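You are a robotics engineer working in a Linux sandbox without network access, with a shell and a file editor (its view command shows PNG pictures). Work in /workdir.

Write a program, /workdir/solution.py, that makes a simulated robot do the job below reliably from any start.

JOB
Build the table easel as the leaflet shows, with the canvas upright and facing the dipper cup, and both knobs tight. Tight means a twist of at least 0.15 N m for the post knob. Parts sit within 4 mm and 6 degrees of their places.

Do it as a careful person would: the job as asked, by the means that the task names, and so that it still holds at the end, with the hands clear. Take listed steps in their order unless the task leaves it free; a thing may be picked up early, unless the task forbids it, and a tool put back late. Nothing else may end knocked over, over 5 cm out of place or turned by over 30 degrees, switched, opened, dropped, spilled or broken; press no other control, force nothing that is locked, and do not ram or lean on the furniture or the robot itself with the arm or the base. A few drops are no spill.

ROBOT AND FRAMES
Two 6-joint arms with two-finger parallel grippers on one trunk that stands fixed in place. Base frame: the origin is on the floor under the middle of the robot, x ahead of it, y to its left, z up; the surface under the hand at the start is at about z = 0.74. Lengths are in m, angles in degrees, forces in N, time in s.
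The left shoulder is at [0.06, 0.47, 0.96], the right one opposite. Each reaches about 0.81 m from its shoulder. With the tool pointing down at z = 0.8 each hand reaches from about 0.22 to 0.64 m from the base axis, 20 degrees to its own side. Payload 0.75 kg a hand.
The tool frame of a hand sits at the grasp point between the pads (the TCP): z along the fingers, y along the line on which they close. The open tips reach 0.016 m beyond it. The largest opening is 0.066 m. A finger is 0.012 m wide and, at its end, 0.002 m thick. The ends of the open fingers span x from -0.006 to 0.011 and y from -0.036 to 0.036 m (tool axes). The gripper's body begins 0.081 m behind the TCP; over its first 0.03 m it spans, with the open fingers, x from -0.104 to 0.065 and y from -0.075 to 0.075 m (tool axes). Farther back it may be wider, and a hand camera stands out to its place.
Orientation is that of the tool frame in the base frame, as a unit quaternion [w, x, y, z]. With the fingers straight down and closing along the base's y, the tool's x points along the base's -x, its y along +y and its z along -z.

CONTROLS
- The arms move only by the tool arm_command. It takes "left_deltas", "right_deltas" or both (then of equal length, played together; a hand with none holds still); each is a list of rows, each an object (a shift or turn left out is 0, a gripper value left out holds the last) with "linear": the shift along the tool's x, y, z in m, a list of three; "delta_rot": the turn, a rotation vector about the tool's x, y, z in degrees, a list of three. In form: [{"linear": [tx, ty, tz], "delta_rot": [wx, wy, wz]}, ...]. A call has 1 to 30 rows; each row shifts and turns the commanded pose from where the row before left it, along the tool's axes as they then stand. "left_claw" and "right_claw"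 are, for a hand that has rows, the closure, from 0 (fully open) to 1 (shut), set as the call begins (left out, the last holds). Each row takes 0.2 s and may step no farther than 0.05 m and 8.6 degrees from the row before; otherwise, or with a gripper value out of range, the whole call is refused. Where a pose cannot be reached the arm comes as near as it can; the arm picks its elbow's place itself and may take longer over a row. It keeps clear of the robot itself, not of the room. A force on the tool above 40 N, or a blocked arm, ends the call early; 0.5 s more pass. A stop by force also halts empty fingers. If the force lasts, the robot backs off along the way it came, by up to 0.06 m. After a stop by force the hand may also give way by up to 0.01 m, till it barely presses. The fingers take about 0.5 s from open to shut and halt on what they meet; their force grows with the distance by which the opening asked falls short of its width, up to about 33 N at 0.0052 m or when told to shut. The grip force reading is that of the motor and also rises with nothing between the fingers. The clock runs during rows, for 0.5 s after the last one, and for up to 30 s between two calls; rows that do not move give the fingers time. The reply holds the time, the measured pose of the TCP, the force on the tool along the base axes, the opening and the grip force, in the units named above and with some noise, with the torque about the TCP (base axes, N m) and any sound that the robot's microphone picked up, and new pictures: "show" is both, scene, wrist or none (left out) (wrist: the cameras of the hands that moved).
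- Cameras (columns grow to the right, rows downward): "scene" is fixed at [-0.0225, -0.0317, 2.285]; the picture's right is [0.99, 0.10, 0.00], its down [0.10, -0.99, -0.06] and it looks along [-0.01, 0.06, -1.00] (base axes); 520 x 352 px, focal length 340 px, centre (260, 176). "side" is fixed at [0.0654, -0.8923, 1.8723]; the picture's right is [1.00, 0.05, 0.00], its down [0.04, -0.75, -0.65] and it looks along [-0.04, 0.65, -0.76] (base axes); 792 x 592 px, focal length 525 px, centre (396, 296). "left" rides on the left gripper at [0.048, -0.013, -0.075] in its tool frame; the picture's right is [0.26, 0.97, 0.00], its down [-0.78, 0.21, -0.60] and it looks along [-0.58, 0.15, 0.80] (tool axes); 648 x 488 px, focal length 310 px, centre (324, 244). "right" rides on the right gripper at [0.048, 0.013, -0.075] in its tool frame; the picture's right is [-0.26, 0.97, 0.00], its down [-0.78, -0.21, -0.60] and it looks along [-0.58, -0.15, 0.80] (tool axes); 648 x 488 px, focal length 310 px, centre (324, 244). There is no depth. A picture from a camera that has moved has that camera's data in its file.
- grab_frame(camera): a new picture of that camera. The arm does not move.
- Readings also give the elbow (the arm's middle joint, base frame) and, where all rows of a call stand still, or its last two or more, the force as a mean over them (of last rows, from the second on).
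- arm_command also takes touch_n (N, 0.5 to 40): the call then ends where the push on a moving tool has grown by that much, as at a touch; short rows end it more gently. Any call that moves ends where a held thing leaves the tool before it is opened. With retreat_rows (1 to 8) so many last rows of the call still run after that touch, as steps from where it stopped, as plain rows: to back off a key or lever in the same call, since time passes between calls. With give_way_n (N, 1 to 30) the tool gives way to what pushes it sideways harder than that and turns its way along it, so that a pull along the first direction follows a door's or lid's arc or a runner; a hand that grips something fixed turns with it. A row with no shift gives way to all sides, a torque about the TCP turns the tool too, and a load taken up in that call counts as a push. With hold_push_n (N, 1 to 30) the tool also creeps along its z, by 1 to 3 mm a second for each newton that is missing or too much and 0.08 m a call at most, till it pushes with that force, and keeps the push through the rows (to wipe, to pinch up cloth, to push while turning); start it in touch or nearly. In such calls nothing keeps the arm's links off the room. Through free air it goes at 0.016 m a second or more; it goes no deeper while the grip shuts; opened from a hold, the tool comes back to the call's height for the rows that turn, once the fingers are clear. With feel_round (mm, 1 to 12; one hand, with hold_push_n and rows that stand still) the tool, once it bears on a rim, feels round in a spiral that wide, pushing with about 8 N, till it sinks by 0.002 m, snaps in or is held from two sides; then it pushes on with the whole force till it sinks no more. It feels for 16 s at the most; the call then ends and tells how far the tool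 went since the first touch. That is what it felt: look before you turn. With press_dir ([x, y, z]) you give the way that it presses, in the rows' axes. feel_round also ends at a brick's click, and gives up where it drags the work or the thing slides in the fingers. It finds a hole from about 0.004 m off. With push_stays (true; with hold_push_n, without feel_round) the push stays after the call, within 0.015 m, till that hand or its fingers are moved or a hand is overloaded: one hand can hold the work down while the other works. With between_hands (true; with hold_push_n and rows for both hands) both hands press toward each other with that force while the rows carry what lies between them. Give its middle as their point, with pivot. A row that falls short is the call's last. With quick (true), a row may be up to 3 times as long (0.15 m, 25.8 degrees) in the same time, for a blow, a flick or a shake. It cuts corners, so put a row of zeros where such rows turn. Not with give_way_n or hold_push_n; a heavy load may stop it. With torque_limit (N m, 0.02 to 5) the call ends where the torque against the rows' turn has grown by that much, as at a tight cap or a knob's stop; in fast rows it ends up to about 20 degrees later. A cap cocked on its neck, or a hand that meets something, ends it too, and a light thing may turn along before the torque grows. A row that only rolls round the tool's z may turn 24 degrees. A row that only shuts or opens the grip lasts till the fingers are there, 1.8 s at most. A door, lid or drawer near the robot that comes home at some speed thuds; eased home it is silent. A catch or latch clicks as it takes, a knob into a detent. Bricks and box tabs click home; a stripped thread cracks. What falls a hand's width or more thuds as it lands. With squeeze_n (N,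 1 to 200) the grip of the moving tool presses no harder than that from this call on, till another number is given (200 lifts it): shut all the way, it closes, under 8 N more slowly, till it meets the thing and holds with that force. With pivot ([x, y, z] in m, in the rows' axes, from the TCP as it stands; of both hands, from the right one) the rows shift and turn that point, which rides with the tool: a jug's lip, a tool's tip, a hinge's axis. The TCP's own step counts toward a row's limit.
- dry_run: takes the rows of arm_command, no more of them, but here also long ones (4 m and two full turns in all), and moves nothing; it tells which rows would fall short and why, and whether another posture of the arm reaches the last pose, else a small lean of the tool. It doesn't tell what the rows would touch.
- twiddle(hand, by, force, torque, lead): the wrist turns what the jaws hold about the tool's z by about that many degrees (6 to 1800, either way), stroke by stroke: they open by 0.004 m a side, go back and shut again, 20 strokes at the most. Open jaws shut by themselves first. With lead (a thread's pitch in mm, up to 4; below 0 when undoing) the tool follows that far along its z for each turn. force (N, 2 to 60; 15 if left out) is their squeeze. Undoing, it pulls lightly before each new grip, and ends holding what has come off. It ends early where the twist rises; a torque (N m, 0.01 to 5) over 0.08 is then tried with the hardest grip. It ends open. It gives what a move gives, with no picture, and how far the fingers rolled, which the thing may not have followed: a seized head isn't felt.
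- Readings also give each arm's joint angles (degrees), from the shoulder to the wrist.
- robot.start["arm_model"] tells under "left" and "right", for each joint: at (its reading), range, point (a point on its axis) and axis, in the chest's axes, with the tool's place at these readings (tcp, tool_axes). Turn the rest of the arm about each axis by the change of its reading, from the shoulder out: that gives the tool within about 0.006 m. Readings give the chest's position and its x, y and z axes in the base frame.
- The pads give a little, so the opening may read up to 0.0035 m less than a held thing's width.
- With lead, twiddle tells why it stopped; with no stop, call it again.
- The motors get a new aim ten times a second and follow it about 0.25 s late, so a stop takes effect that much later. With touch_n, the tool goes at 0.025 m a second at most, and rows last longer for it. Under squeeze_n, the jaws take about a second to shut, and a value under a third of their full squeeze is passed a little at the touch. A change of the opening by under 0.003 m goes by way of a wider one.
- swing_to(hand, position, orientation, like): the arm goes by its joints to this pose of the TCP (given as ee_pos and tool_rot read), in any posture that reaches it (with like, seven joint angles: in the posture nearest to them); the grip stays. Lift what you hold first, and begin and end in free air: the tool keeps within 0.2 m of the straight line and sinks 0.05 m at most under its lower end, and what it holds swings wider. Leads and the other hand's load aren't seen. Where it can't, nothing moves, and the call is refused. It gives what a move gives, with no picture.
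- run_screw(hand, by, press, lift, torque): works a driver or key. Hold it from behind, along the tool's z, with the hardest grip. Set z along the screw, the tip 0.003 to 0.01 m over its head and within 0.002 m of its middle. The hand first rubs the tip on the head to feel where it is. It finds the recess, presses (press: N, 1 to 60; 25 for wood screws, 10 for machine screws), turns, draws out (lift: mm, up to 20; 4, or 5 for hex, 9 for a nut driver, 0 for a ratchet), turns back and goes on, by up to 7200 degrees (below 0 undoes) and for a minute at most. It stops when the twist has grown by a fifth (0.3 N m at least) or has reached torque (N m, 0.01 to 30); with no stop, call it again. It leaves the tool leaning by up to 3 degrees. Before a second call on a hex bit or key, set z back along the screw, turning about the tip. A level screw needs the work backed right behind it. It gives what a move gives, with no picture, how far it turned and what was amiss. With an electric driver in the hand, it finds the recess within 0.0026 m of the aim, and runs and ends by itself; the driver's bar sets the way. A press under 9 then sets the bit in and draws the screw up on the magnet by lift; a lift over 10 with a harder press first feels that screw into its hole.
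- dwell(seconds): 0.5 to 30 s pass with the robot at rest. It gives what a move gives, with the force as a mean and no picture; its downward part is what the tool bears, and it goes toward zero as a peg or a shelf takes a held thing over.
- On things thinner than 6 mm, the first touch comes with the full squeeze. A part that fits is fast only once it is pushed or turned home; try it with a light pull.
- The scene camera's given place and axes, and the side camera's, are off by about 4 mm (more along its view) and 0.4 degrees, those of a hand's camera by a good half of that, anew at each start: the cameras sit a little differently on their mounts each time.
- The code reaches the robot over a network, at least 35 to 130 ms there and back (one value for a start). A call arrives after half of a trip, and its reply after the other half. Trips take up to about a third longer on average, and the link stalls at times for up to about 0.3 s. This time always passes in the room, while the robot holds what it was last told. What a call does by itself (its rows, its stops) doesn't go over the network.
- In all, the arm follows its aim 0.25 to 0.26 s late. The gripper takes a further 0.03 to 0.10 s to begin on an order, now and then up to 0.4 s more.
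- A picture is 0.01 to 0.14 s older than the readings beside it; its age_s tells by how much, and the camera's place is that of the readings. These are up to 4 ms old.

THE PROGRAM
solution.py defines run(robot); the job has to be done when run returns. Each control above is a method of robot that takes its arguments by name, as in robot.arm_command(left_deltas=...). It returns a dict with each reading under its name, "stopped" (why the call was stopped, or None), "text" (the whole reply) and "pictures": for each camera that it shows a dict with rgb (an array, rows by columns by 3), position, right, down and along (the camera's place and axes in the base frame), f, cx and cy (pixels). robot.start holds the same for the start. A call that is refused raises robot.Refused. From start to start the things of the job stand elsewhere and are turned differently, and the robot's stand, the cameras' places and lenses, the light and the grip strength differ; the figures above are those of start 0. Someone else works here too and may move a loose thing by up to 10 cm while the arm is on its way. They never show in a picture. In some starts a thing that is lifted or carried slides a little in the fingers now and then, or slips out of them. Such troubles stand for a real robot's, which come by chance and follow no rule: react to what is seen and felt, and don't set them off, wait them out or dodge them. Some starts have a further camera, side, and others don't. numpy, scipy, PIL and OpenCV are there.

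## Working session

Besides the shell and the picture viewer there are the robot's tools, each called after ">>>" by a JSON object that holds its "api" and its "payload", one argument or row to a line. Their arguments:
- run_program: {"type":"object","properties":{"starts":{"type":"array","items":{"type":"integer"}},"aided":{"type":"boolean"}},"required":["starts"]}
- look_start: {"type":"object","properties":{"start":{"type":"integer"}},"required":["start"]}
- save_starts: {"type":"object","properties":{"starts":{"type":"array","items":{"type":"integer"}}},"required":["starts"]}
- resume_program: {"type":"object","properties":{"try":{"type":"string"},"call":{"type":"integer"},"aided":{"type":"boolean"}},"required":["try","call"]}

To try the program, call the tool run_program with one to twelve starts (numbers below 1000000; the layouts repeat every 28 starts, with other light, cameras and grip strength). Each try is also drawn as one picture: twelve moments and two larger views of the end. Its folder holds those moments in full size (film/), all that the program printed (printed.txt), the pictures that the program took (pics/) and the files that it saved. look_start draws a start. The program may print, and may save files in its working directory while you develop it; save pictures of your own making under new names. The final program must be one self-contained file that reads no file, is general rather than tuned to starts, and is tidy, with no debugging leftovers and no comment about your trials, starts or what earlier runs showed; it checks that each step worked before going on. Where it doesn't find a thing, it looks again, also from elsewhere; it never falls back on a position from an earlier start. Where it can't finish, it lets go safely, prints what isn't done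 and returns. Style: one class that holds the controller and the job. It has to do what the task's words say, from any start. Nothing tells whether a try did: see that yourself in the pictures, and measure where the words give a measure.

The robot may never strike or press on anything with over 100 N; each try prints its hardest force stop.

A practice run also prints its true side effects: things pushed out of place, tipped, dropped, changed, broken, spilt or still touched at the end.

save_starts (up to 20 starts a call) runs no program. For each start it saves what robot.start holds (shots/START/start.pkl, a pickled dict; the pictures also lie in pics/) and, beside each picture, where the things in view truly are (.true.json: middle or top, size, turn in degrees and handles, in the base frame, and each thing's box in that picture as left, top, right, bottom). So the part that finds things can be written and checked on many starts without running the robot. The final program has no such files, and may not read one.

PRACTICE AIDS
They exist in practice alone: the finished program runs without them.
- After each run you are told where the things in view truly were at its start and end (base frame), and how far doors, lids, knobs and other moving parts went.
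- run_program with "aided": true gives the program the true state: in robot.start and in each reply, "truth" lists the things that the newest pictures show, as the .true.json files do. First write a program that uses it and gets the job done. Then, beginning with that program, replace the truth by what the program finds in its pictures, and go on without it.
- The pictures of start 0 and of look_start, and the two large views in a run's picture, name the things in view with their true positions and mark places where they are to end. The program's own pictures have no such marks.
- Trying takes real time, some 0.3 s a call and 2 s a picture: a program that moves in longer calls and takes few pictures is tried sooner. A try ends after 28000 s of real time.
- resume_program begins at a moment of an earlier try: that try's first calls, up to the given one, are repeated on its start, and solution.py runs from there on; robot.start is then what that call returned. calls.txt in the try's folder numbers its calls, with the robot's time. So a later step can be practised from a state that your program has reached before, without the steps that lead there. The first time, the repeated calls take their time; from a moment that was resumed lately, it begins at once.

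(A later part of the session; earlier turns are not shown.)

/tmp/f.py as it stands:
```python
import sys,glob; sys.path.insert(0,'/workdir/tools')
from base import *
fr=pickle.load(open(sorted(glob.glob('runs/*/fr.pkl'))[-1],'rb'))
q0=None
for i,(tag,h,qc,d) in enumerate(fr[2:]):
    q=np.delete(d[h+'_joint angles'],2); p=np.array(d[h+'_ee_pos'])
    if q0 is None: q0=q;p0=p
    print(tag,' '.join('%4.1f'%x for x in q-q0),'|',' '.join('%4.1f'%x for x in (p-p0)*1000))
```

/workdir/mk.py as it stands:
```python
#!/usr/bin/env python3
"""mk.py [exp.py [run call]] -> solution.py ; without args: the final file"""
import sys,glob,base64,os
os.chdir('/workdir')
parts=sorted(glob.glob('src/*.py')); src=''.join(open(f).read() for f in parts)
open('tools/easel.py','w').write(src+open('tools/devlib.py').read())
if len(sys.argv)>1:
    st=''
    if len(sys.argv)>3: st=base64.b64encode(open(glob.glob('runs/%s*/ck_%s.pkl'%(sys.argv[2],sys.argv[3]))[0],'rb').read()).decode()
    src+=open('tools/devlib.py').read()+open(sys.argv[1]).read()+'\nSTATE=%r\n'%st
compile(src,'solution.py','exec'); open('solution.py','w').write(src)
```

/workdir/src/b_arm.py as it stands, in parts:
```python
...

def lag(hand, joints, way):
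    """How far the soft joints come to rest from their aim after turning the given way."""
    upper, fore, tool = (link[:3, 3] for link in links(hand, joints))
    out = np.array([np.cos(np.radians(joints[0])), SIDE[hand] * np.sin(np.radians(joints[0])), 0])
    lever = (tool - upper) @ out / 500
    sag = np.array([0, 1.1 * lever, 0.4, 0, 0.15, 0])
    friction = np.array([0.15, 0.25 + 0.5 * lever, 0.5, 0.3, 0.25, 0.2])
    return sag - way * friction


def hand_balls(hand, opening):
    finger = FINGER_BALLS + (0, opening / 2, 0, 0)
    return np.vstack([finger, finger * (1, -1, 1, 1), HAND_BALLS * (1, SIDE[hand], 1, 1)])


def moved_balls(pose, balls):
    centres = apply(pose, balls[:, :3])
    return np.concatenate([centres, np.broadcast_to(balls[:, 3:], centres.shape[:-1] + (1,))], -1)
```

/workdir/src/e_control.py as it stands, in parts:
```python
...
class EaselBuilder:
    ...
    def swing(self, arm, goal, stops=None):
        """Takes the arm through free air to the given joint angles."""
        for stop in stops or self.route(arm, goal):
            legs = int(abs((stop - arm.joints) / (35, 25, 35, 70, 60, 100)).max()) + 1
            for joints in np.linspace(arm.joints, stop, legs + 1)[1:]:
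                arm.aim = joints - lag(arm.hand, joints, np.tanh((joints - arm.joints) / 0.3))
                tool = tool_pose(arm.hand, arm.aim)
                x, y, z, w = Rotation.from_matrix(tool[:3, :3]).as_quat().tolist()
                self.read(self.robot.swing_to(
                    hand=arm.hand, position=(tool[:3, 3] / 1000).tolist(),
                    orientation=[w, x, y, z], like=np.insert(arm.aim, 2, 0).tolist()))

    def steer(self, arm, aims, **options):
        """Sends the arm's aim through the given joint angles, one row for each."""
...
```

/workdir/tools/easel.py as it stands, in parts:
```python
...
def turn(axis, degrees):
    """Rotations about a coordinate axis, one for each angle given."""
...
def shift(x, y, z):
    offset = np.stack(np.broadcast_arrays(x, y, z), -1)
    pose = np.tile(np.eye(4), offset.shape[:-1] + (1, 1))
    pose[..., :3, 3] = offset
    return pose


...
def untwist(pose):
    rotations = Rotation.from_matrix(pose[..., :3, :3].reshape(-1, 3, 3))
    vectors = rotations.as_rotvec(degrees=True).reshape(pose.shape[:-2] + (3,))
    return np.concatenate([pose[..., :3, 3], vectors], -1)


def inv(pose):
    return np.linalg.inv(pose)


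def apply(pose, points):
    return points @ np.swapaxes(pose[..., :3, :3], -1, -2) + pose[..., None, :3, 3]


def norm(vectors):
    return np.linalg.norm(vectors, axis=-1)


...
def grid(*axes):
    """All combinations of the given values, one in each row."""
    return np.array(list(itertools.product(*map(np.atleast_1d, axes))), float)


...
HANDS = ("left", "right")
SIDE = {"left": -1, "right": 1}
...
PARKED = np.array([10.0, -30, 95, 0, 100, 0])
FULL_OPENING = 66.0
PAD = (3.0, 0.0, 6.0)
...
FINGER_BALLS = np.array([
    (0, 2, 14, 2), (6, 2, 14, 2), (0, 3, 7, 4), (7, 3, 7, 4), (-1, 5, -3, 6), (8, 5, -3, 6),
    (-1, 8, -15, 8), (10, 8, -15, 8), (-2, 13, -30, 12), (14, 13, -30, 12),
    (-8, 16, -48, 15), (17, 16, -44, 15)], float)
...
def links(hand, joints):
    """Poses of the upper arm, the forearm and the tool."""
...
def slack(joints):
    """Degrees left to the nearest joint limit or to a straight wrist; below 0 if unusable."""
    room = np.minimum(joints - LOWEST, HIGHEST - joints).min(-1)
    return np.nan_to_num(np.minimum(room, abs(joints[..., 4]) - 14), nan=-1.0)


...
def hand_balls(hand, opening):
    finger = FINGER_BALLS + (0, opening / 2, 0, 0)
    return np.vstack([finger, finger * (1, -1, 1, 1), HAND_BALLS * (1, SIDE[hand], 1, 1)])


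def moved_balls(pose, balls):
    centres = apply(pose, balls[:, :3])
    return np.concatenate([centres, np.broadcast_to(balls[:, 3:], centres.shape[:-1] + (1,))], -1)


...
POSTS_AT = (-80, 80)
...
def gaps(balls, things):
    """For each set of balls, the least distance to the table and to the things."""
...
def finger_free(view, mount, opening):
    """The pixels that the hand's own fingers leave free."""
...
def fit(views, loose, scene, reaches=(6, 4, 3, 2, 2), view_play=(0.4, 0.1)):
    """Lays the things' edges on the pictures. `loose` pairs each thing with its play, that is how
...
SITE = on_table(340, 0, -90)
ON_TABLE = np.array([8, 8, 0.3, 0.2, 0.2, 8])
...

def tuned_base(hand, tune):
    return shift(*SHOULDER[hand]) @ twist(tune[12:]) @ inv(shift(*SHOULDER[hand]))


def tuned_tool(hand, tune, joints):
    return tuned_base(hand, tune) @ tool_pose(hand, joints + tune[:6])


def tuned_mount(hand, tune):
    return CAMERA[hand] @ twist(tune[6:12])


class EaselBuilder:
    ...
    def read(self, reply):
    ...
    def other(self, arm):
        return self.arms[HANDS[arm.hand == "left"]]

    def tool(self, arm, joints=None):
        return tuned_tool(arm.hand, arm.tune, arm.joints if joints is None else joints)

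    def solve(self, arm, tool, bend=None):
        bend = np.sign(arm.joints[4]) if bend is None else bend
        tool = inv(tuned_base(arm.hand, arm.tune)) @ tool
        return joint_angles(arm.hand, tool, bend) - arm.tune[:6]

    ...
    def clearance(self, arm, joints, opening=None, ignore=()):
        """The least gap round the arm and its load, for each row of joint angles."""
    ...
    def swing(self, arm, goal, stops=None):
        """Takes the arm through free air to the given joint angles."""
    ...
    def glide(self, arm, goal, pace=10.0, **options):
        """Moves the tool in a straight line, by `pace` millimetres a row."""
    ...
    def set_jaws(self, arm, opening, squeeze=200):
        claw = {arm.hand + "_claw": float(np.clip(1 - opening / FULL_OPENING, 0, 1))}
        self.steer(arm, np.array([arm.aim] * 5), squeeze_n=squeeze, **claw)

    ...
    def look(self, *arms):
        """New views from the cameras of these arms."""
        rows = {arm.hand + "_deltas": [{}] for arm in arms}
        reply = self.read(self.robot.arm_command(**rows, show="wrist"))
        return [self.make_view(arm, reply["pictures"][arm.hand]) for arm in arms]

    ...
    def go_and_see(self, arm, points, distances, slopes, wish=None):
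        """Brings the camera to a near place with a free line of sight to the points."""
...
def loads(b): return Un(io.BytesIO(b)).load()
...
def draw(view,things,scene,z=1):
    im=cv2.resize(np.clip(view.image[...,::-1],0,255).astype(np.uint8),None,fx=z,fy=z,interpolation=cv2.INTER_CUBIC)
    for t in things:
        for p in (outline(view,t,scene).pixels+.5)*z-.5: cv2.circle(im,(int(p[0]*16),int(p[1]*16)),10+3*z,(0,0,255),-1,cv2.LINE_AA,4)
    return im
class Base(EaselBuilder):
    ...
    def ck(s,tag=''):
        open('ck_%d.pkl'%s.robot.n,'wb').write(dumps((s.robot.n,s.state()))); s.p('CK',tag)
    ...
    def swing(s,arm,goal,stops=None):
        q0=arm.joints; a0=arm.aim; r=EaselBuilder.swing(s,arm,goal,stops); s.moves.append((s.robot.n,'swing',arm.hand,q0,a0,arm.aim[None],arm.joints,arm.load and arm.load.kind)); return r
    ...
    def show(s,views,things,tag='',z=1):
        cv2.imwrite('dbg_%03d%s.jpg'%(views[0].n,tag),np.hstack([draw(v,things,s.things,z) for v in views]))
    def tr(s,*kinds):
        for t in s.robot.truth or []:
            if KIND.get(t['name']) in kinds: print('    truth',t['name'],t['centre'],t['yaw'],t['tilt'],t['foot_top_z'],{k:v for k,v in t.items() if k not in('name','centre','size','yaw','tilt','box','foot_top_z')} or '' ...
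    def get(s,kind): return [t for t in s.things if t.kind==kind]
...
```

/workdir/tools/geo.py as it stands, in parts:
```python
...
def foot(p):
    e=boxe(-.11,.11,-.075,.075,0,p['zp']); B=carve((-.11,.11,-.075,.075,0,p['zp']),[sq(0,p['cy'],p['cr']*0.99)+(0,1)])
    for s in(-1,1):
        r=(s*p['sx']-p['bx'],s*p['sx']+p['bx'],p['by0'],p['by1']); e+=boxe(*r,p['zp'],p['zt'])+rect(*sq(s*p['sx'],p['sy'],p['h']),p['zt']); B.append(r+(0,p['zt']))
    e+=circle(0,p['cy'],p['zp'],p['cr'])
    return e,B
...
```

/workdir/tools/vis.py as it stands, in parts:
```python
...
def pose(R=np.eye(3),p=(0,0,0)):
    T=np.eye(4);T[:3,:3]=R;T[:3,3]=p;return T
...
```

```bash
cd /workdir/src && cat > f_handle.py <<'E'
    # ------------------------------------------------------------ choosing grips

    def rate(self, arm, thing, pose, rise, grips):
        """The cost of each grip for taking or leaving the thing at this pose, by a vertical stroke
        of `rise`, and the better way to bend the wrist. Infinite where it cannot be done."""
        heights = np.linspace(0, rise, int(rise / 30) + 2)
        stroke = (shift(0, 0, heights) @ pose)[:, None] @ grips.tool
        away = np.array([self.way_out(tool, rise) for tool in stroke[0]])
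        halfway = (stroke[0] + away) / 2
        tools = np.concatenate([stroke, [halfway, away]])
        costs = np.full((2, len(grips.tool)), np.inf)
        for cost, bend in zip(costs, (1, -1)):
            joints = self.solve(arm, tools, bend)
            room = slack(joints).min(0)
            usable = (room > 2) & (np.ptp(joints, axis=0).max(-1) < 90)
            if usable.any():
                joints = joints[:, usable]
                gap = self.clearance(arm, joints, grips.opening, ignore=[thing])
                palm = moved_balls(tools[0, usable], hand_balls(arm.hand, 0)[2 * len(FINGER_BALLS):])
                own = gaps(palm, [Record(shape=thing.shape, pose=pose)])
                tight = np.minimum(gap.min(0), np.minimum(own - 3, gap[-1] - 10))
                cost[usable] = (np.where(tight > 1.5, 0, np.inf) + 3 * np.maximum(8 - tight, 0)
                                + np.maximum(14 - room[usable], 0)
                                + 0.4 * np.maximum(55 - joints[..., 2].min(0), 0))
        return costs.min(0), np.where(costs.argmin(0), -1, 1)

    @staticmethod
    def way_out(tool, rise):
        """Where the empty hand comes from and goes back to: along its fingers if it leans far."""
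        return tool @ shift(0, 0, -60) if tool[2, 2] > -0.75 else shift(0, 0, rise) @ tool

    def plan_move(self, thing, start, goals, rise, grips, hands=HANDS):
        """The best way to take the thing from `start` to one of the goals with one grip."""
        best = None
        for arm in (self.arms[hand] for hand in hands):
            taking, first_bend = self.rate(arm, thing, start, LIFT, grips)
            able = np.flatnonzero(np.isfinite(taking))
            for goal in goals if len(able) else ():
                leaving, last_bend = self.rate(arm, thing, goal, rise, some_grips(grips, able))
                cost = taking[able] + leaving + grips.cost[able]
                k = cost.argmin()
                if cost[k] < (best.cost if best else np.inf):
                    best = Record(arm=arm, goal=goal, rise=rise, cost=cost[k],
                                  grip=grips.tool[able[k]], opening=grips.opening,
                                  bends=(first_bend[able[k]], last_bend[k]))
        return best

E
python3 - <<'E'
s=open('/workdir/src/e_control.py').read()
s=s.replace('''def tuned_base(''','''LIFT = 45.0


def make_grips(points, yaws, tilts, best_tilt, width):
    """Tool poses in a thing's frame. A tilt above 0 lowers the side with the hand's camera."""
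    index, yaw, tilt = grid(range(len(points)), yaws, tilts).T
    place = shift(*np.array(points, float)[index.astype(int)].T)
    return Record(tool=place @ turn(Z, yaw) @ turn(Y, 180 - tilt) @ inv(shift(*PAD)),
                  cost=0.4 * abs(tilt - best_tilt) + 2 * index,
                  opening=min(width + 16, FULL_OPENING))


def some_grips(grips, chosen):
    return Record(tool=grips.tool[chosen], cost=grips.cost[chosen], opening=grips.opening)


def tuned_base(''',1)
open('/workdir/src/e_control.py','w').write(s)
E
cat > ../tools/off.py <<'E'
import sys,glob; sys.path.insert(0,'/workdir/tools')
from easel import *
class NoRobot:
    start={'time':0}; Refused=Exception
def load(run,n,cls=Base): return cls(NoRobot(),open(glob.glob('/workdir/runs/%s*/ck_%s.pkl'%(run,n))[0],'rb').read())
def views(run,c=None):
    d=glob.glob('/workdir/runs/%s*'%run)[0]; out=[]
    for b in pickle.load(open(d+'/trace.pkl','rb'))[1]:
        m=loads(b); v=Record(**m); v.file='%s/pics/%03d_%s.png'%(d,v.n,v.hand); out.append(v)
    return out
def ready(v,tune=None):
    tune=v.tune if tune is None else tune
    v.rgb=cv2.imread(v.file)[...,::-1]; v.image=cv2.GaussianBlur(v.rgb.astype(np.float32),(0,0),.7); v.focal=309.7; v.centre=np.array([323.5,243.5]); v.maps=None
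    mount=tuned_mount(v.hand,tune); v.pose=tuned_tool(v.hand,tune,v.joints)@mount; v.free=finger_free(v,mount,v.opening); return v
E
cd ..; ./mk.py; python3 - <<'E'
import sys; sys.path.insert(0,'/workdir/tools')
from off import *
s=load('013',72); V=[ready(v,s.arms[v.hand].tune) for v in views('013')]
for t in s.things:
    if t.kind!='foot': t.pose=shift(5,2,0)@t.pose
for t in s.things:
    T0=t.pose; fit(V,[(t,ON_TABLE)],s.things); print(t.kind,untwist(inv(T0)@t.pose),'%.2f %.0f'%(t.support,t.shown))
ims=[draw(v,s.things,s.things) for v in V]
cv2.imwrite('view/a.png',np.vstack([np.hstack(ims[i:i+2]) for i in(0,8,12)]))
for p in s.get('post'):
  for x in POSTS_AT:
    g=make_grips([(0,0,48),(0,0,60)],(0,90,180,270),range(45,86,5),55,14); t=time.time()
    m=s.plan_move(p,p.pose,[s.foot.pose@shift(x,22,18)@turn(Z,a) for a in(0,90,180,270)],45,g)
    print(time.time()-t,m and (m.arm.hand,m.cost,m.bends,s.solve(m.arm,p.pose@m.grip,m.bends[0]),s.solve(m.arm,m.goal@m.grip,m.bends[1]),(m.goal@m.grip)[:3,2]))
E
```

```text
[ WARN:0@0.883] global loadsave.cpp:275 findDecoder imread_('/workdir/runs/013_start2/pics/007_left.png'): can't open/read file: check file path/integrity
Traceback (most recent call last):
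  File "<stdin>", line 3, in <module>
  File "/workdir/tools/off.py", line 13, in ready
    v.rgb=cv2.imread(v.file)[...,::-1]; v.image=cv2.GaussianBlur(v.rgb.astype(np.float32),(0,0),.7); v.focal=309.7; v.centre=np.array([323.5,243.5]); v.maps=None
          ~~~~~~~~~~~~~~~~~~^^^^^^^^^^
TypeError: 'NoneType' object is not subscriptable
```

View /workdir/view/a.png

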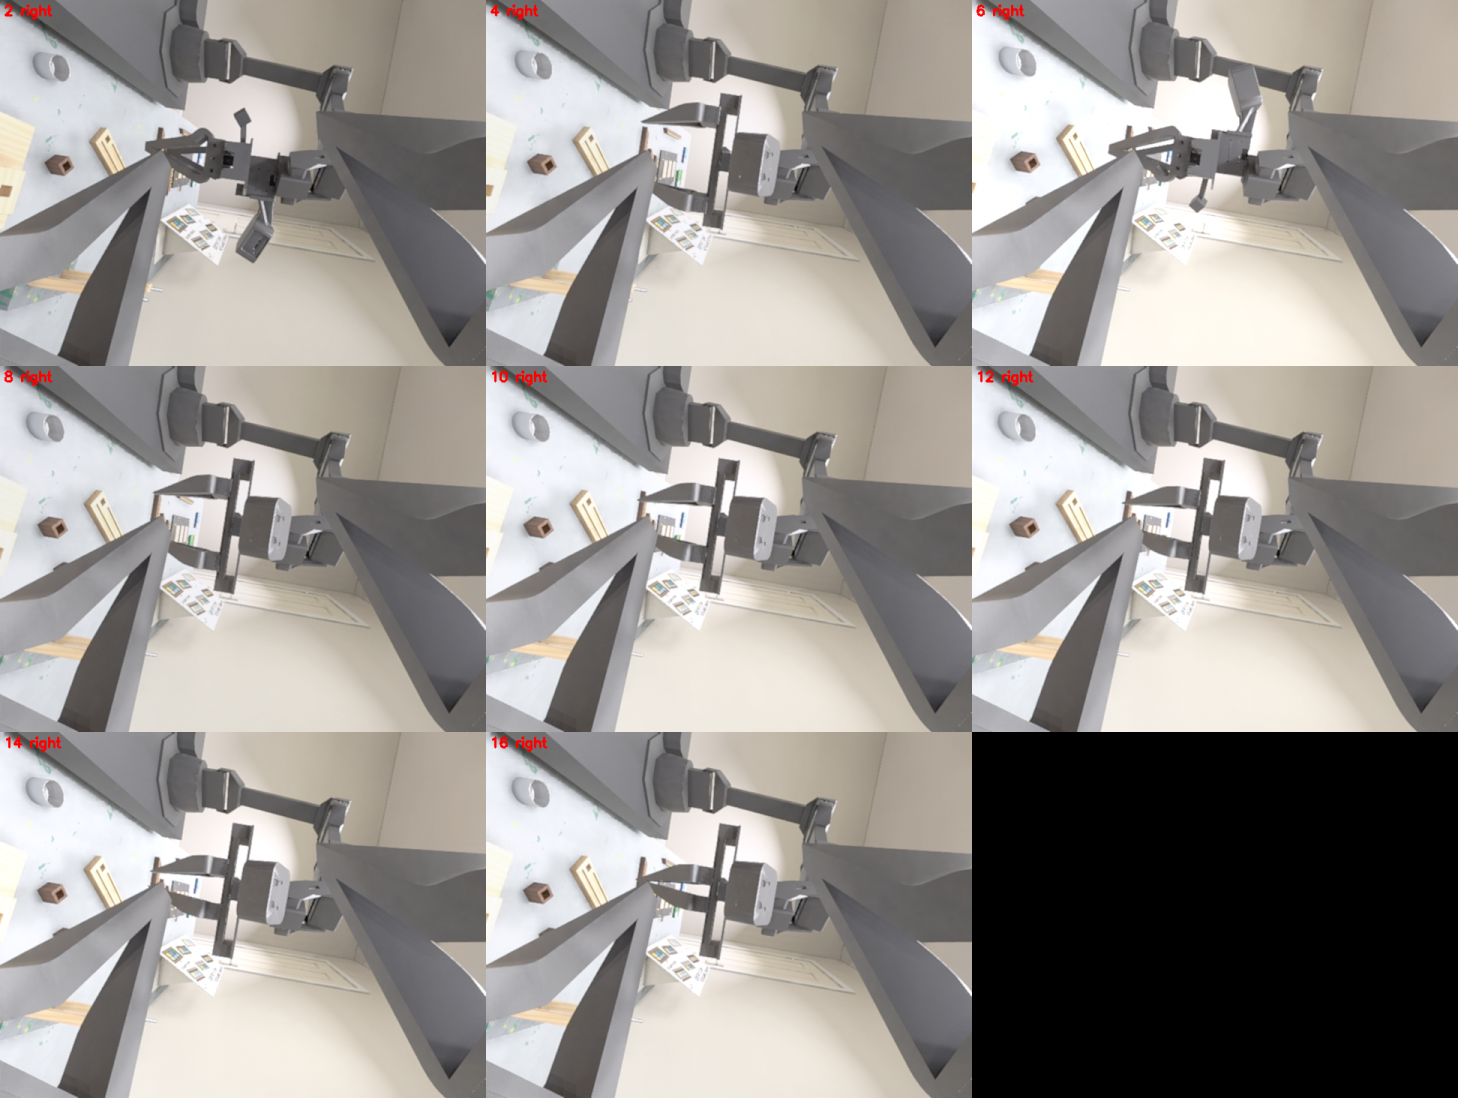

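```bash
cd /workdir; ls runs/013_start2/pics runs/013_start2 | tr '\n' ' '; head -12 runs/013_start2/calls.txt | tr '\n' ';'
```

```text
runs/013_start2: calls.txt ck_72.pkl dbg_007.jpg dbg_010.jpg dbg_014.jpg dbg_018.jpg dbg_023.jpg dbg_027.jpg dbg_033.jpg dbg_036.jpg dbg_043.jpg dbg_046.jpg dbg_051.jpg dbg_054.jpg dbg_057.jpg dbg_060.jpg dbg_066.jpg dbg_069.jpg film film.png pics printed.txt solution.py trace.pkl  runs/013_start2/pics: 000_left.json 000_left.png 000_right.json 000_right.png 000_scene.json 000_scene.png 000_side.json 000_side.png 008_left.json 008_left.png 012_left.json 012_left.png 017_left.json 017_left.png 022_left.json 022_left.png 029_left.json 029_left.png 034_left.json 034_left.png 042_left.json 042_left.png 045_left.json 045_left.png 054_right.json 054_right.png 058_right.json 058_right.png 064_right.json 064_right.png 068_right.json 068_right.png 072_right.json 072_right.png 075_right.json 075_right.png 083_right.json 083_right.png 087_right.json 087_right.png 1 1.3 s swing_to;2 2.4 s swing_to;3 3.7 s swing_to;4 4.9 s swing_to;5 6.3 s swing_to;6 7.5 s swing_to;7 8.3 s arm_command;8 11.2 s swing_to;9 13.0 s swing_to;10 13.7 s arm_command;11 15.8 s swing_to;12 17.3 s swing_to;
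```

```bash
cd /workdir; python3 - <<'E'
s=open('tools/off.py').read()
s=s.replace("""    for b in pickle""","""    F={h:sorted((f for f in glob.glob(d+'/pics/*_%s.png'%h)),key=lambda f:int(f.split('/')[-1].split('_')[0])) for h in HANDS}
    for b in pickle""").replace("v.file='%s/pics/%03d_%s.png'%(d,v.n,v.hand); out.append(v)","out.append(v)\n    for v in out[::-1]: v.file=F[v.hand].pop()")
open('tools/off.py','w').write(s)
E
cat > /tmp/t1.py <<'E'
import sys; sys.path.insert(0,'/workdir/tools')
from off import *
s=load('013',72); V=[ready(v,s.arms[v.hand].tune) for v in views('013')]
for t in s.things:
    if t.kind!='foot': t.pose=shift(5,2,0)@t.pose
for t in s.things:
    T0=t.pose; fit(V,[(t,ON_TABLE)],s.things); print(t.kind,untwist(inv(T0)@t.pose),'%.2f %.0f'%(t.support,t.shown))
ims=[draw(v,s.things,s.things) for v in V]
cv2.imwrite('view/a.png',np.vstack([np.hstack(ims[i:i+2]) for i in(0,8)]))
for p in s.get('post'):
  for x in POSTS_AT:
    g=make_grips([(0,0,48),(0,0,60)],(0,90,180,270),range(45,86,5),55,14); t=time.time()
    m=s.plan_move(p,p.pose,[s.foot.pose@shift(x,22,18)@turn(Z,a) for a in(0,90,180,270)],45,g)
    print(time.time()-t,m and (m.arm.hand,m.cost,m.bends,s.solve(m.arm,p.pose@m.grip,m.bends[0]),s.solve(m.arm,m.goal@m.grip,m.bends[1]),(m.goal@m.grip)[:3,2]))
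E
python3 /tmp/t1.py
```

```text
foot [ 0.02 -0.01  0.04  0.   -0.05 -0.  ] 0.78 4044
post [-0.95  1.49 -0.11 -0.05  0.02 -6.72] 0.64 236
collar [-0.64 -0.23 -0.3  -0.13  0.08  0.38] 0.86 736
post [-0.04  0.23 -0.09  0.06  0.28 -0.79] 0.81 486
collar [-0.91  0.19 -0.42 -0.14  0.18  0.05] 0.89 1342
ledge [ 0.84 -0.11 -0.1   0.09 -0.23 -0.6 ] 0.85 1472
canvas [ 0.16  0.58 -0.19 -0.02 -0.2  -0.29] 0.71 328
clamp [-0.81  1.17 -0.17  0.02 -0.06 -0.47] 0.92 369
rail [-0.18 -0.33 -0.03  0.11  0.03  0.18] 0.84 1298
cup [ 0.43  0.27 -0.02  0.06 -0.01 -0.97] 0.68 586
knob [ 0.61 -0.62 -0.03 -0.01 -0.03  9.46] 0.81 526
knob [-0.15 -0.   -0.01 -0.01  0.    8.27] 0.81 580
holder [-0.99  0.31 -0.37 -0.01  0.01 -0.38] 0.90 627
rest [ 0.47  0.54 -0.04  0.05  0.01 -0.58] 0.78 239
0.0777583122253418 ('left', np.float64(4.0), (np.int64(-1), np.int64(-1)), array([ 21.78,  40.84, 110.85,  -2.51, -35.52,   2.22]), array([ 60.51,  36.2 , 119.1 ,  61.11, -49.5 , -23.31]), array([ 0.88, -0.2 , -0.42]))
0.07430219650268555 ('left', np.float64(4.0), (np.int64(-1), np.int64(1)), array([ 21.78,  40.84, 110.85,  -2.51, -35.52,   2.22]), array([ 73.32,  50.44,  84.43, -91.02,  53.97, 129.11]), array([ 0.88, -0.2 , -0.42]))
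0.13500404357910156 ('left', np.float64(4.0), (np.int64(-1), np.int64(-1)), array([ 34.87,  42.29, 107.16,  27.23, -35.47, -14.4 ]), array([ 60.51,  36.2 , 119.1 ,  61.11, -49.5 , -23.31]), array([ 0.88, -0.2 , -0.42]))
0.14264822006225586 ('left', np.float64(4.0), (np.int64(-1), np.int64(1)), array([ 34.87,  42.29, 107.16,  27.23, -35.47, -14.4 ]), array([ 73.32,  50.44,  84.43, -91.02,  53.97, 129.11]), array([ 0.88, -0.2 , -0.42]))
```

View /workdir/view/a.png

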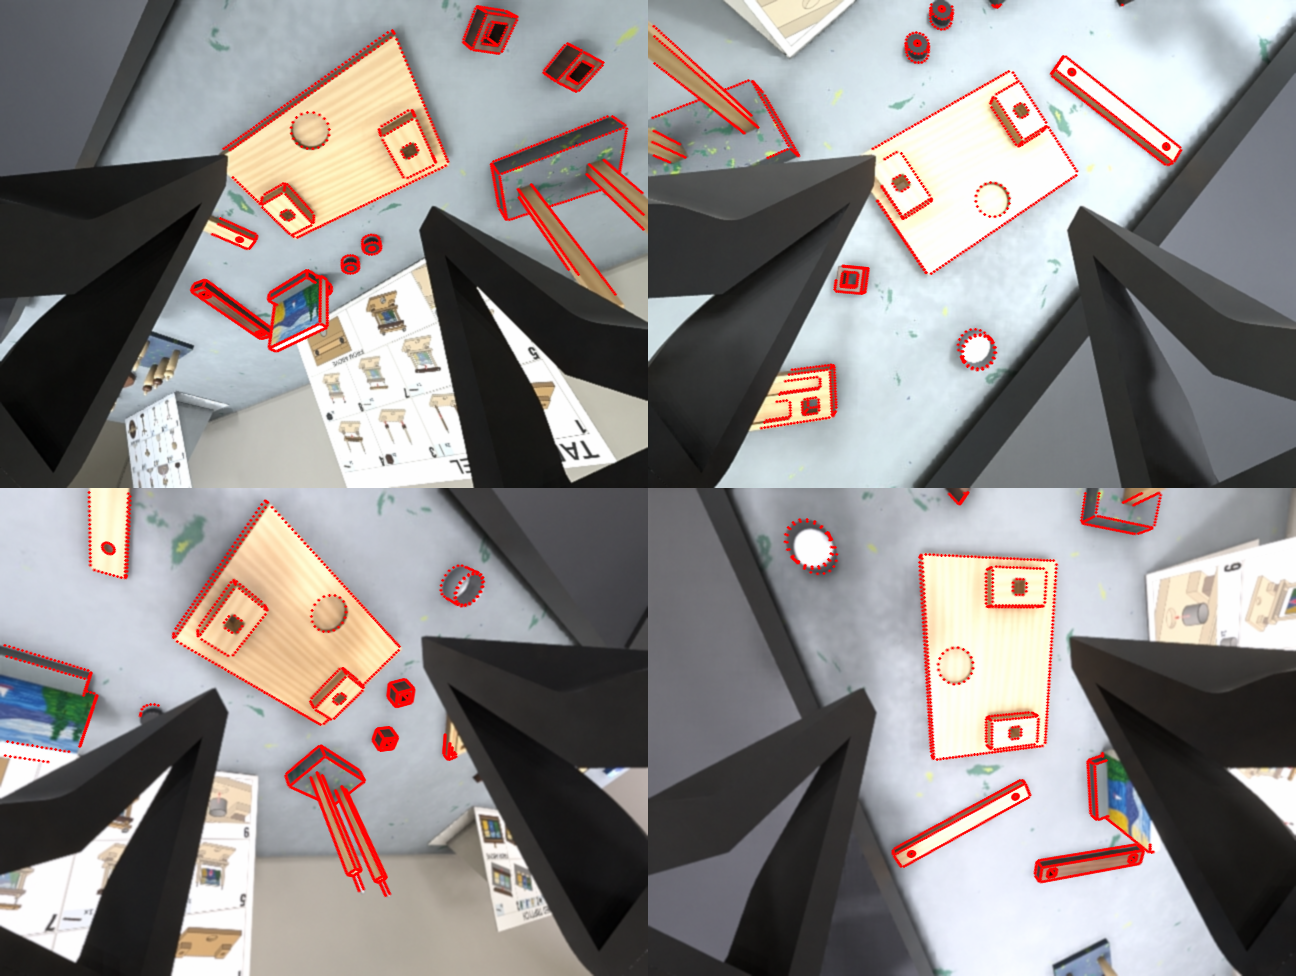

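```bash
cd /workdir; cat > exp/common.py <<'E'
GR={'foot':make_grips([(x,y,32) for y in (22,10,34) for x in POSTS_AT],(90,270),range(-40,41,10),0,36),
    'post':make_grips([(0,0,48),(0,0,60)],(0,90,180,270),range(45,86,5),55,14),
    'collar':make_grips([(0,0,15)],(0,90,180,270),range(48,60,2),50,26),
    'ledge':make_grips([(0,0,13.5),(5,0,13.5),(-5,0,13.5)],(0,180),range(0,30,2),18,48),
    'canvas':make_grips([(0,0,78)],(0,180),range(-30,41,5),15,16),
    'clamp':make_grips([(0,0,13.5)],(0,180),range(-30,41,5),15,28),
    'rail':make_grips([(0,0,13.5)],(0,180),range(-30,41,5),15,24),
    'knob':make_grips([(-3,0,14)],range(0,360,15),(0,),0,26),
    'cup':make_grips([(0,0,22)],range(0,360,15),range(-40,41,10),0,38)}
class Com(Base):
    def err(s,arm,goal,pt=(0,0,0)):
        T=s.tool(arm); return np.r_[(apply(T,np.array([pt]))-apply(goal,np.array([pt])))[0],untwist(T@inv(goal))[3:]]
    def settle(s,arm,goal,tol=1.0,n=3,pt=(0,0,0)):
        for i in range(n):
            e=s.err(arm,goal,pt); s.p('  err',e,s.robot.last[arm.hand+'_ft_force'])
            if norm(e[:3])<tol: return
            s.glide(arm,goal,2)
        s.p('  err',s.err(arm,goal,pt),s.robot.last[arm.hand+'_ft_force'])
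    def take(s,m,t,play=ON_TABLE):
        arm=m.arm; s.set_jaws(arm,m.opening)
        s.swing(arm,s.solve(arm,s.way_out(t.pose@m.grip,LIFT),m.bends[0]))
        v=s.look(arm); T0=t.pose; fit(v,[(t,play)],s.things,(10,7,4,3,2)); s.p('refit',untwist(inv(T0)@t.pose),t.support,t.shown); s.show(v,[t])
        s.glide(arm,t.pose@m.grip,6); s.settle(arm,t.pose@m.grip,1.5)
        s.set_jaws(arm,0); s.p('grip',arm.opening,s.robot.last[arm.hand+'_grasp_force'],s.err(arm,t.pose@m.grip))
        arm.load=t; arm.hold=inv(s.tool(arm))@t.pose
    def leave(s,m,rise):
        arm=m.arm; s.set_jaws(arm,m.opening); arm.load=None; s.glide(arm,s.way_out(s.tool(arm),rise),8)
E
cat > exp/e2.py <<'E'
class Dev(Com):
    def main(s):
        for t in s.things:
            if t.kind!='foot': t.pose=shift(5,2,0)@t.pose
        m=s.plan_move(s.foot,s.foot.pose,[SITE],LIFT,GR['foot']); arm=m.arm; s.p(arm.hand,m.cost,m.grip[:3,3])
        s.take(m,s.foot); g=SITE@inv(arm.hold); s.glide(arm,g,4); s.settle(arm,g,1.5,1); s.leave(m,LIFT)
        v=s.look(arm); T0=s.foot.pose; fit(v,[(s.foot,ON_TABLE)],s.things,(10,7,4,3,2)); s.p('foot',untwist(T0),untwist(s.foot.pose),s.foot.support); s.tr('foot')
        s.swing(arm,PARKED); s.ck('foot placed')
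        p=s.get('post')[1]
        m=s.plan_move(p,p.pose,[s.foot.pose@shift(80,22,18)@turn(Z,a) for a in(0,90,180,270)],LIFT,GR['post']); arm=m.arm; s.p(arm.hand,m.cost,m.grip[:3,3])
        s.take(m,p,np.array([3,3,.5,1,1,3])); s.glide(arm,shift(0,0,LIFT)@s.tool(arm),4); v=s.look(arm); s.show(v,[p]); s.tr('post','holder')
        s.swing(arm,s.solve(arm,shift(0,0,45)@m.goal@inv(arm.hold),m.bends[1]))
        o=s.other(arm); s.go_and_see(o,apply(m.goal,np.array([[0,0,20.],[0,0,45]])),(130,160),(20,30,40),(0,-1,.5))
        v=s.look(arm,o); s.show(v,[p,s.foot]); s.m=m
E
cat > mkx.sh <<'E'
#!/bin/bash
cd /workdir; f=$1; shift; cat exp/common.py exp/$f.py > /tmp/exp.py; ./mk.py /tmp/exp.py "$@"
E
chmod +x mkx.sh; ./mkx.sh e2 013 72
```

```text
(no output)
```

>>> {"api": "resume_program", "payload": {
  "try": "013_start2",
  "call": 72,
  "aided": true
}}

```text
start 2: the program ran to its end; ended at 159 s after 29 calls; force stops 0; side effects: ea post1 is still touched; picture: runs/014_start2/film.png
truly, at the start (base frame, m): easel foot middle [0.369, 0.048, 0.759], turned -103.0 degrees; easel post middle [0.58, 0.251, 0.851], turned -107.0 degrees; square collar middle [0.46, 0.269, 0.753], turned -157.0 degrees; easel post middle [0.559, 0.184, 0.851], turned -107.0 degrees; square collar middle [0.376, 0.229, 0.753], turned -143.0 degrees; grooved ledge middle [0.377, 0.399, 0.748], turned 48.0 degrees; landscape canvas middle [0.519, -0.185, 0.791], turned -92.0 degrees; clamp bar middle [0.473, -0.321, 0.748], turned 163.0 degrees; head rail middle [0.286, -0.153, 0.746], turned -171.0 degrees; dipper cup middle [0.224, 0.194, 0.754], turned 30.0 degrees; post knob middle [0.526, -0.069, 0.748], turned 117.0 degrees; post knob middle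 [0.515, -0.015, 0.748], turned -76.0 degrees; post holder middle [0.57, 0.217, 0.753], turned -107.0 degrees; canvas rest middle [0.519, -0.185, 0.748], turned -92.0 degrees
truly, at the end (base frame, m): easel foot middle [0.341, 0.002, 0.759], turned -89.0 degrees; easel post middle [0.579, 0.251, 0.851], turned -108.0 degrees; square collar middle [0.46, 0.269, 0.753], turned -157.0 degrees; easel post middle [0.554, 0.19, 0.936], turned -104.0 degrees; square collar middle [0.376, 0.229, 0.753], turned -143.0 degrees; grooved ledge middle [0.377, 0.399, 0.748], turned 48.0 degrees; landscape canvas middle [0.519, -0.185, 0.791], turned -92.0 degrees; clamp bar middle [0.473, -0.321, 0.748], turned 163.0 degrees; head rail middle [0.286, -0.153, 0.746], turned -171.0 degrees; dipper cup middle [0.224, 0.194, 0.754], turned 30.0 degrees; post knob middle [0.526, -0.069, 0.748], turned 117.0 degrees; post knob middle [0.515, -0.015, 0.748], turned -76.0 degrees; post holder middle [0.568, 0.218, 0.753], turned -108.0 degrees; leaflet middle [0.704, -0.105, 0.873], turned -87.0 degrees; canvas rest middle [0.519, -0.185, 0.748], turned -92.0 degrees; manikin forearm middle [0.395, -0.56, 0.784], turned -90.0 degrees
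7] [0.1, -0.8, 1.8]
[79 126s] grip 35.7 21.3 [ 0.07  0.06 -0.89 -0.08 -0.25 -0.17]
[80 130s]   err [ 9.9   8.9  -0.14  0.54  0.08 -0.27] [-1.5, 7.3, 3.4]
[81 132s]   err [ 4.63  4.84 -0.37  0.17  0.1   1.  ] [2.6, -0.2, -2.1]
[84 136s] foot [340.01  -1.08 740.22  -0.24  -0.06 -89.69] [343.49  -1.9  740.43  -0.02  -0.05 -89.  ] 0.15302553557805465
    truth easel foot [0.341, 0.002, 0.759] -89.0 0 [0.74, 0.778] 
[87 140s] CK foot placed
[87 140s] left 4.0 [-0.   -4.17 53.25]
[92 147s] refit [-1.87  0.33  0.02 -0.07  0.42  2.81] 0.9649794180367112 121.33158382191525
[93 150s]   err [ 0.66 -0.19  1.9  -0.04 -0.17 -0.17] [-3.6, 3.0, 1.9]
[94 151s]   err [ 0.86  0.14  1.8  -0.06 -0.17  0.09] [-1.1, 1.2, 1.7]
[95 152s]   err [ 1.15  0.34  2.3  -0.14 -0.32  0.18] [0.0, 0.3, 1.7]
[96 153s]   err [ 0.64 -1.4   2.21 -0.15 -0.32 -0.24] [0.8, 0.0, 0.6]
[97 155s] grip 12.9 21.0 [ 0.35 -1.3   1.91 -0.14 -0.22 -0.24]
    truth easel post [0.579, 0.251, 0.851] -108.0 0 [0.746, 0.956] 
    truth easel post [0.558, 0.185, 0.896] -105.0 0 [0.791, 1.001] 
    truth post holder [0.568, 0.218, 0.753] -108.0 0 [0.74, 0.766] 
Traceback (most recent call last):
  File "solution.py", line 845, in run
    try: c.main()
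         ~~~~~~^^
  File "solution.py", line 886, in main
    s.swing(arm,s.solve(arm,shift(0,0,45)@m.goal@inv(arm.hold),m.bends[1]))
    ~~~~~~~^^^^^^^^^^^^^^^^^^^^^^^^^^^^^^^^^^^^^^^^^^^^^^^^^^^^^^^^^^^^^^^^
  File "solution.py", line 830, in swing
    q0=arm.joints; a0=arm.aim; r=EaselBuilder.swing(s,arm,goal,stops); s.moves.append((s.robot.n,'swing',arm.hand,q0,a0,arm.aim[None],arm.joints,arm.load and arm.load.kind)); return r
                                 ~~~~~~~~~~~~~~~~~~^^^^^^^^^^^^^^^^^^
  File "solution.py", line 617, in swing
    self.read(self.robot.swing_to(
              ~~~~~~~~~~~~~~~~~~~^
  File "solution.py", line 794, in call
    s.n+=1; d=getattr(s.r,name)(**k); s.last=d
              ~~~~~~~~~~~~~~~~~^^^^^
Refused: it found no way there; nothing moved
[101 159s] CK end
real 45 s cpu 2
```

```bash
cd /workdir; tail -5 runs/014_start2/calls.txt; python3 - <<'E'
import sys; sys.path.insert(0,'/workdir/tools')
from off import *
M,_,L=pickle.load(open('runs/014_start2/trace.pkl','rb'))
for n,name,k,d in L[-3:]: print(n,name,k if name=='swing_to' else '',d['left_joint angles'],d['left_ee_pos'])
print(L[-1][3]['text'][:700])
s=load('014',101); print(s.arms['left'].aim,s.arms['left'].joints)
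import cv2
F=sorted(glob.glob('runs/014_start2/dbg*'));print(F)
cv2.imwrite('view/a.png',np.hstack([cv2.imread(f) for f in F[-2:]]))
E
```

```text
96 152.9 s arm_command
97 154.7 s arm_command
98 157.6 s arm_command
99 158.3 s arm_command
100 159.3 s swing_to
98 arm_command  [36.2, 35.4, 0.0, 107.8, 39.7, -31.7, -24.7] [0.5583, 0.1881, 0.8423]
99 arm_command  [36.3, 35.4, 0.0, 107.8, 39.7, -31.7, -24.7] [0.5582, 0.1882, 0.8423]
100 swing_to {'hand': 'left', 'position': [0.5584498980109438, 0.18748491859429514, 0.9025076423149605], 'orientation': [0.5675006600216878, 0.07469126250014715, 0.8150479560313086, -0.08978332556922171], 'like': [36.77720650120087, 28.481873189520535, 0.0, 109.99807749315174, 40.31312912830836, -33.88409944150112, -23.37431676688329]} [36.6, 30.5, 0.0, 109.8, 40.3, -33.4, -23.5] [0.5572, 0.1898, 0.8825]
time: 159.3
left_ee_pos: [0.5572, 0.1898, 0.8825]
left_tool_rot: [0.554, 0.08, 0.825, -0.083]
left_ft_force: [4.2, -2.6, -3.2]
left_wrist_torque: [0.03, 0.07, -0.05]
left_gripper_width: 0.0129
left_grasp_force: 21.2
left_joint angles: [36.6, 30.5, 0.0, 109.8, 40.3, -33.4, -23.5]
left_elbow: [0.2264, 0.3481, 1.1878]
right_ee_pos: [0.28, -0.433, 1.1887]
right_tool_rot: [0.14, -0.087, 0.986, 0.011]
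right_ft_force: [0.8, -0.1, 0.8]
right_wrist_torque: [0.04, 0.02, 0.0]
right_gripper_width: 0.0662
right_grasp_force: 0.0
right_joint angles: [9.6, -30.6, 0.0, 94.5, 0.0, 100.1, -0.6]
right_elbow: [-0.0389, -0.487, 1.2496]
chest position: [-0.0, -0.0, 0.9599]
chest axes: [[1.0, 0.0, 0.0], [0.0, 1.0, 
[ 45.56  34.93  96.95  70.73   0.94 -74.61] [ 36.55  30.43 109.99  39.99 -33.52 -23.21]
['runs/014_start2/dbg_077.jpg', 'runs/014_start2/dbg_092.jpg', 'runs/014_start2/dbg_099.jpg']
```

View /workdir/view/a.png

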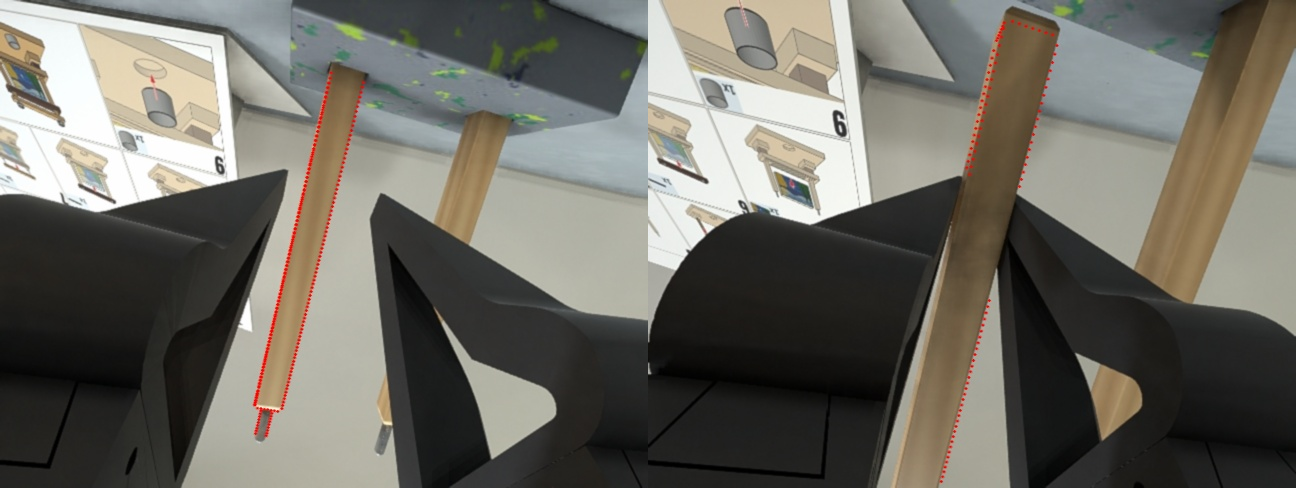

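```bash
cd /workdir; cat > tools/lagfit.py <<'E'
import sys; sys.path.insert(0,'/workdir/tools')
from off import *
def load_t(h,q):
    up,fo,to=links(h,q); sh=up[:3,3]; el=fo[:3,3]; wr=to[:3,3]-200*to[:3,2]; g=SIDE[h]
    a4=fo[:3,0]; a5=(fo@turn(X,g*q[3]))[:3,1]
    ax=[g*np.array([0,0,1.]),up[:3,1],up[:3,1],g*a4,a5,g*to[:3,2]]; pt=[sh,sh,el,wr,wr,wr]
    ms=[(0.8,sh+0.7*(el-sh),1),(0.75,el+0.55*(wr-el),2),(0.65,wr+to[:3,:3]@[-12,0,75],5)]
    return np.array([sum(ax[j]@np.cross(c-pt[j],[0,0,-9.81e-3*m]) for m,c,l in ms if j<=l) for j in range(6)])
D=[]
for r in sys.argv[1:]:
  for f in glob.glob('runs/%s*/trace.pkl'%r):
    for n,kind,h,q0,a0,aims,q,ld in pickle.load(open(f,'rb'))[0]:
        if ld=='foot': continue
        D.append((kind,len(aims),q-q0,aims[-1]-(aims[-2] if len(aims)>1 else a0),q-aims[-1],load_t(h,q),q))
for j in range(6):
  for kind in('swing','steer'):
    E=[d for d in D if d[0]==kind and abs(d[2][j])>1 and (kind=='steer' or 1)]
    if len(E)<6: continue
    w=np.array([np.sign(d[2][j]) for d in E]); g=np.array([d[5][j] for d in E]); y=np.array([d[4][j] for d in E])
    A=np.c_[np.ones(len(w)),g,-w,-w*abs(g)]; x=least_squares(lambda x:np.r_[A@x-y,x*1e-3],np.zeros(4),loss='cauchy',f_scale=.15).x
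    print(j+1,kind,len(y),np.round(x,3).tolist(),'mad %.2f p90 %.2f'%(np.median(abs(A@x-y)),np.percentile(abs(A@x-y),90)),'g %.2f..%.2f'%(g.min(),g.max()))
E
python3 tools/lagfit.py 013 014; python3 - <<'E'
import pickle,numpy as np
np.set_printoptions(suppress=True,linewidth=200,precision=2)
for n,kind,h,q0,a0,aims,q,ld in pickle.load(open('/workdir/runs/014_start2/trace.pkl','rb'))[0]:
    if 92<=n<=98 or 77<n<82: print(n,len(aims),'daim',aims[-1]-a0,'dq',q-q0,'lag',q-aims[-1])
E
```

```text
1 swing 23 [-0.009, 0.0, 0.139, 0.0] mad 0.10 p90 0.17 g 0.00..0.00
2 swing 21 [0.151, 0.148, 0.204, 0.094] mad 0.07 p90 0.17 g 1.09..7.87
3 swing 22 [0.155, 0.087, 0.03, 0.148] mad 0.05 p90 0.26 g 1.82..3.26
4 swing 19 [0.058, 1.171, 0.204, 0.248] mad 0.12 p90 0.34 g -0.19..0.17
5 swing 23 [-0.115, 0.906, 0.311, -0.482] mad 0.12 p90 0.42 g -0.23..0.45
6 swing 23 [-0.025, 2.528, 0.158, 10.443] mad 0.07 p90 0.38 g -0.02..0.03
78 8 daim [-0.27  4.34  2.57 -0.39 -6.03 -0.42] dq [-0.14  4.32  1.79 -0.39 -6.14 -0.15] lag [ 0.17  0.3   0.07 -0.01  0.11  0.17]
79 5 daim [0. 0. 0. 0. 0. 0.] dq [-0.01  0.    0.11  0.11 -0.18 -0.07] lag [ 0.16  0.3   0.18  0.09 -0.08  0.1 ]
80 17 daim [ 7.96 -0.13 -0.39  0.    0.02 20.88] dq [ 6.23  0.05  0.05 -0.36  0.58 19.06] lag [-1.58  0.49  0.62 -0.28  0.48 -1.73]
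81 7 daim [-0.   -1.24  0.96  0.31 -0.5  -0.  ] dq [ 0.67 -0.15  0.36  0.29 -0.47  1.77] lag [-0.91  1.58  0.02 -0.3   0.51  0.05]
93 11 daim [ -2.02   9.16 -15.19   5.     4.44  -5.44] dq [ -1.77   9.17 -14.3    4.77   4.09  -5.41] lag [ 0.06  0.24  0.91 -0.62 -0.04  0.28]
94 2 daim [ 0.23 -0.11  0.45 -0.01 -0.34  0.11] dq [ 0.05  0.04 -0.07  0.44 -0.06 -0.21] lag [-0.12  0.39  0.39 -0.17  0.23 -0.04]
95 1 daim [-0.04 -0.08  0.23 -0.49  0.1   0.24] dq [-0.    0.    0.    0.   -0.18  0.08] lag [-0.08  0.47  0.16  0.32 -0.05 -0.2 ]
96 2 daim [ 0.    0.   -0.02 -0.    0.2  -0.07] dq [ 0.07  0.03 -0.03 -0.5   0.1   0.26] lag [-0.02  0.5   0.15 -0.18 -0.14  0.13]
97 5 daim [0. 0. 0. 0. 0. 0.] dq [ 0.   -0.02  0.05  0.01  0.07  0.01] lag [-0.02  0.48  0.19 -0.16 -0.07  0.14]
98 12 daim [ 0.03 -8.62  1.85  4.79  4.41 -5.73] dq [ 0.04 -7.15  1.77  5.21  4.28 -6.07] lag [-0.01  1.94  0.11  0.25 -0.2  -0.2 ]
```

```bash
cd /workdir; python3 - <<'E'
s=open('src/b_arm.py').read()
a=s.index('def lag('); b=s.index('def hand_balls')
s=s[:a]+'''def lag(hand, joints, way):
    """How far the soft joints come to rest from their aim after turning the given way."""
    upper, fore, tool = links(hand, joints)
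    shoulder, elbow, wrist = upper[:3, 3], fore[:3, 3], tool[:3, 3] - 200 * tool[:3, 2]
    roll = SIDE[hand] * np.array([fore[:3, 0], tool[:3, 2]])
    pitch = (fore @ turn(X, SIDE[hand] * joints[3]))[:3, 1]
    axes = np.array([(0, 0, 1), upper[:3, 1], upper[:3, 1], roll[0], pitch, roll[1]])
    pivots = np.array([shoulder, shoulder, elbow, wrist, wrist, wrist])
    weights = ((2, 7.8, 0.3 * shoulder + 0.7 * elbow), (3, 7.4, 0.45 * elbow + 0.55 * wrist),
               (6, 6.4, wrist + tool[:3, :3] @ (-12, 0, 75)))
    load = np.zeros(6)
    for bearers, newtons, centre in weights:
        load[:bearers] += (np.cross(centre - pivots, (0, 0, -newtons / 1000)) * axes).sum(1)[:bearers]
    sag = (0, .15, .15, 0, -.1, 0) + load * (0, .148, .087, 1.1, .9, 2)
    friction = (.14, .2, .05, .24, .24, .2) + abs(load) * (0, .094, .148, .2, 0, 0)
    return sag - way * friction


'''+s[b:]
open('src/b_arm.py','w').write(s)
s=open('src/e_control.py').read()
s=s.replace('''            for joints in np.linspace(arm.joints, stop, legs + 1)[1:]:
''','''            for joints in np.linspace(arm.joints, stop, legs + 1)[1:]:
                if abs(joints[4]) < 12:
                    continue
''')
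open('src/e_control.py','w').write(s)
s=open('tools/devlib.py').read()
s=s.replace("s.n+=1; d=getattr(s.r,name)(**k); s.last=d","d=getattr(s.r,name)(**k); s.n+=1; s.last=d")
open('tools/devlib.py','w').write(s)
E
cat > exp/e3.py <<'E'
class Dev(Com):
    def main(s):
        s.robot.n=100; arm=s.arms['left']; p=arm.load; arm.aim=arm.joints
        seat=s.foot.pose@shift(80,22,18); best=None
        for a in(0,90,180,270):
            for b in(1,-1):
                q=s.solve(arm,shift(0,0,45)@seat@turn(Z,a)@inv(arm.hold),b)
                if slack(q)>5: print(a,b,q); best=best or (q,a) if a!=0 or 1 else best
                if slack(q)>5 and abs(q[5])<135 and abs(q[3])<135: best=(q,a)
        s.goal=seat@turn(Z,best[1]); s.swing(arm,best[0])
        o=s.other(arm); s.go_and_see(o,apply(s.goal,np.array([[0,0,20.],[0,0,45]])),(130,160),(20,30,40),(-1,-.3,.5))
        v=s.look(arm,o); s.show(v,[p,s.foot]); s.ck('hover')
        pt=arm.hold[:3,3]; rng=np.random.default_rng(1)
        def e(g): return s.err(arm,g,pt)[:3]
        for mode in('A','B','C'):
          print(mode)
          for k in range(5):
            g=shift(*rng.normal(0,2,2),30)@s.goal@inv(arm.hold); s.glide(arm,shift(0,0,15)@g,8); out=[]; bias=np.zeros(6)
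            if mode=='A':
                tq=s.solve(arm,g); way=np.where(s.solve(arm,shift(0,0,-5)@g)>tq,1,-1); up=s.solve(arm,shift(0,0,5)@g)-tq
                for i in range(4):
                    aim=tq-lag(arm.hand,tq,way)-bias; back=tq+up-way*.15-lag(arm.hand,tq,-way)-bias
                    s.steer(arm,np.array([back,back,aim+up/2-way*.1,aim])); bias+=(arm.joints-tq)*(1 if i==0 else .6); out.append(e(g))
            else:
                for h in (8,5,3,1,0,0) if mode=='B' else (0,0,0,0,0,0):
                    gg=shift(0,0,h)@g; tq=s.solve(arm,gg); way=np.tanh((tq-arm.joints)/.06)
                    aim=tq-lag(arm.hand,tq,way)-bias; s.steer(arm,np.linspace(arm.aim,aim,3)[1:]); bias+=.6*(arm.joints-tq); out.append(e(gg))
            print(' '.join('(%4.1f %4.1f|%4.1f)'%tuple(x) for x in out))
E
./mkx.sh e3 014 101
```

```text
(no output)
```

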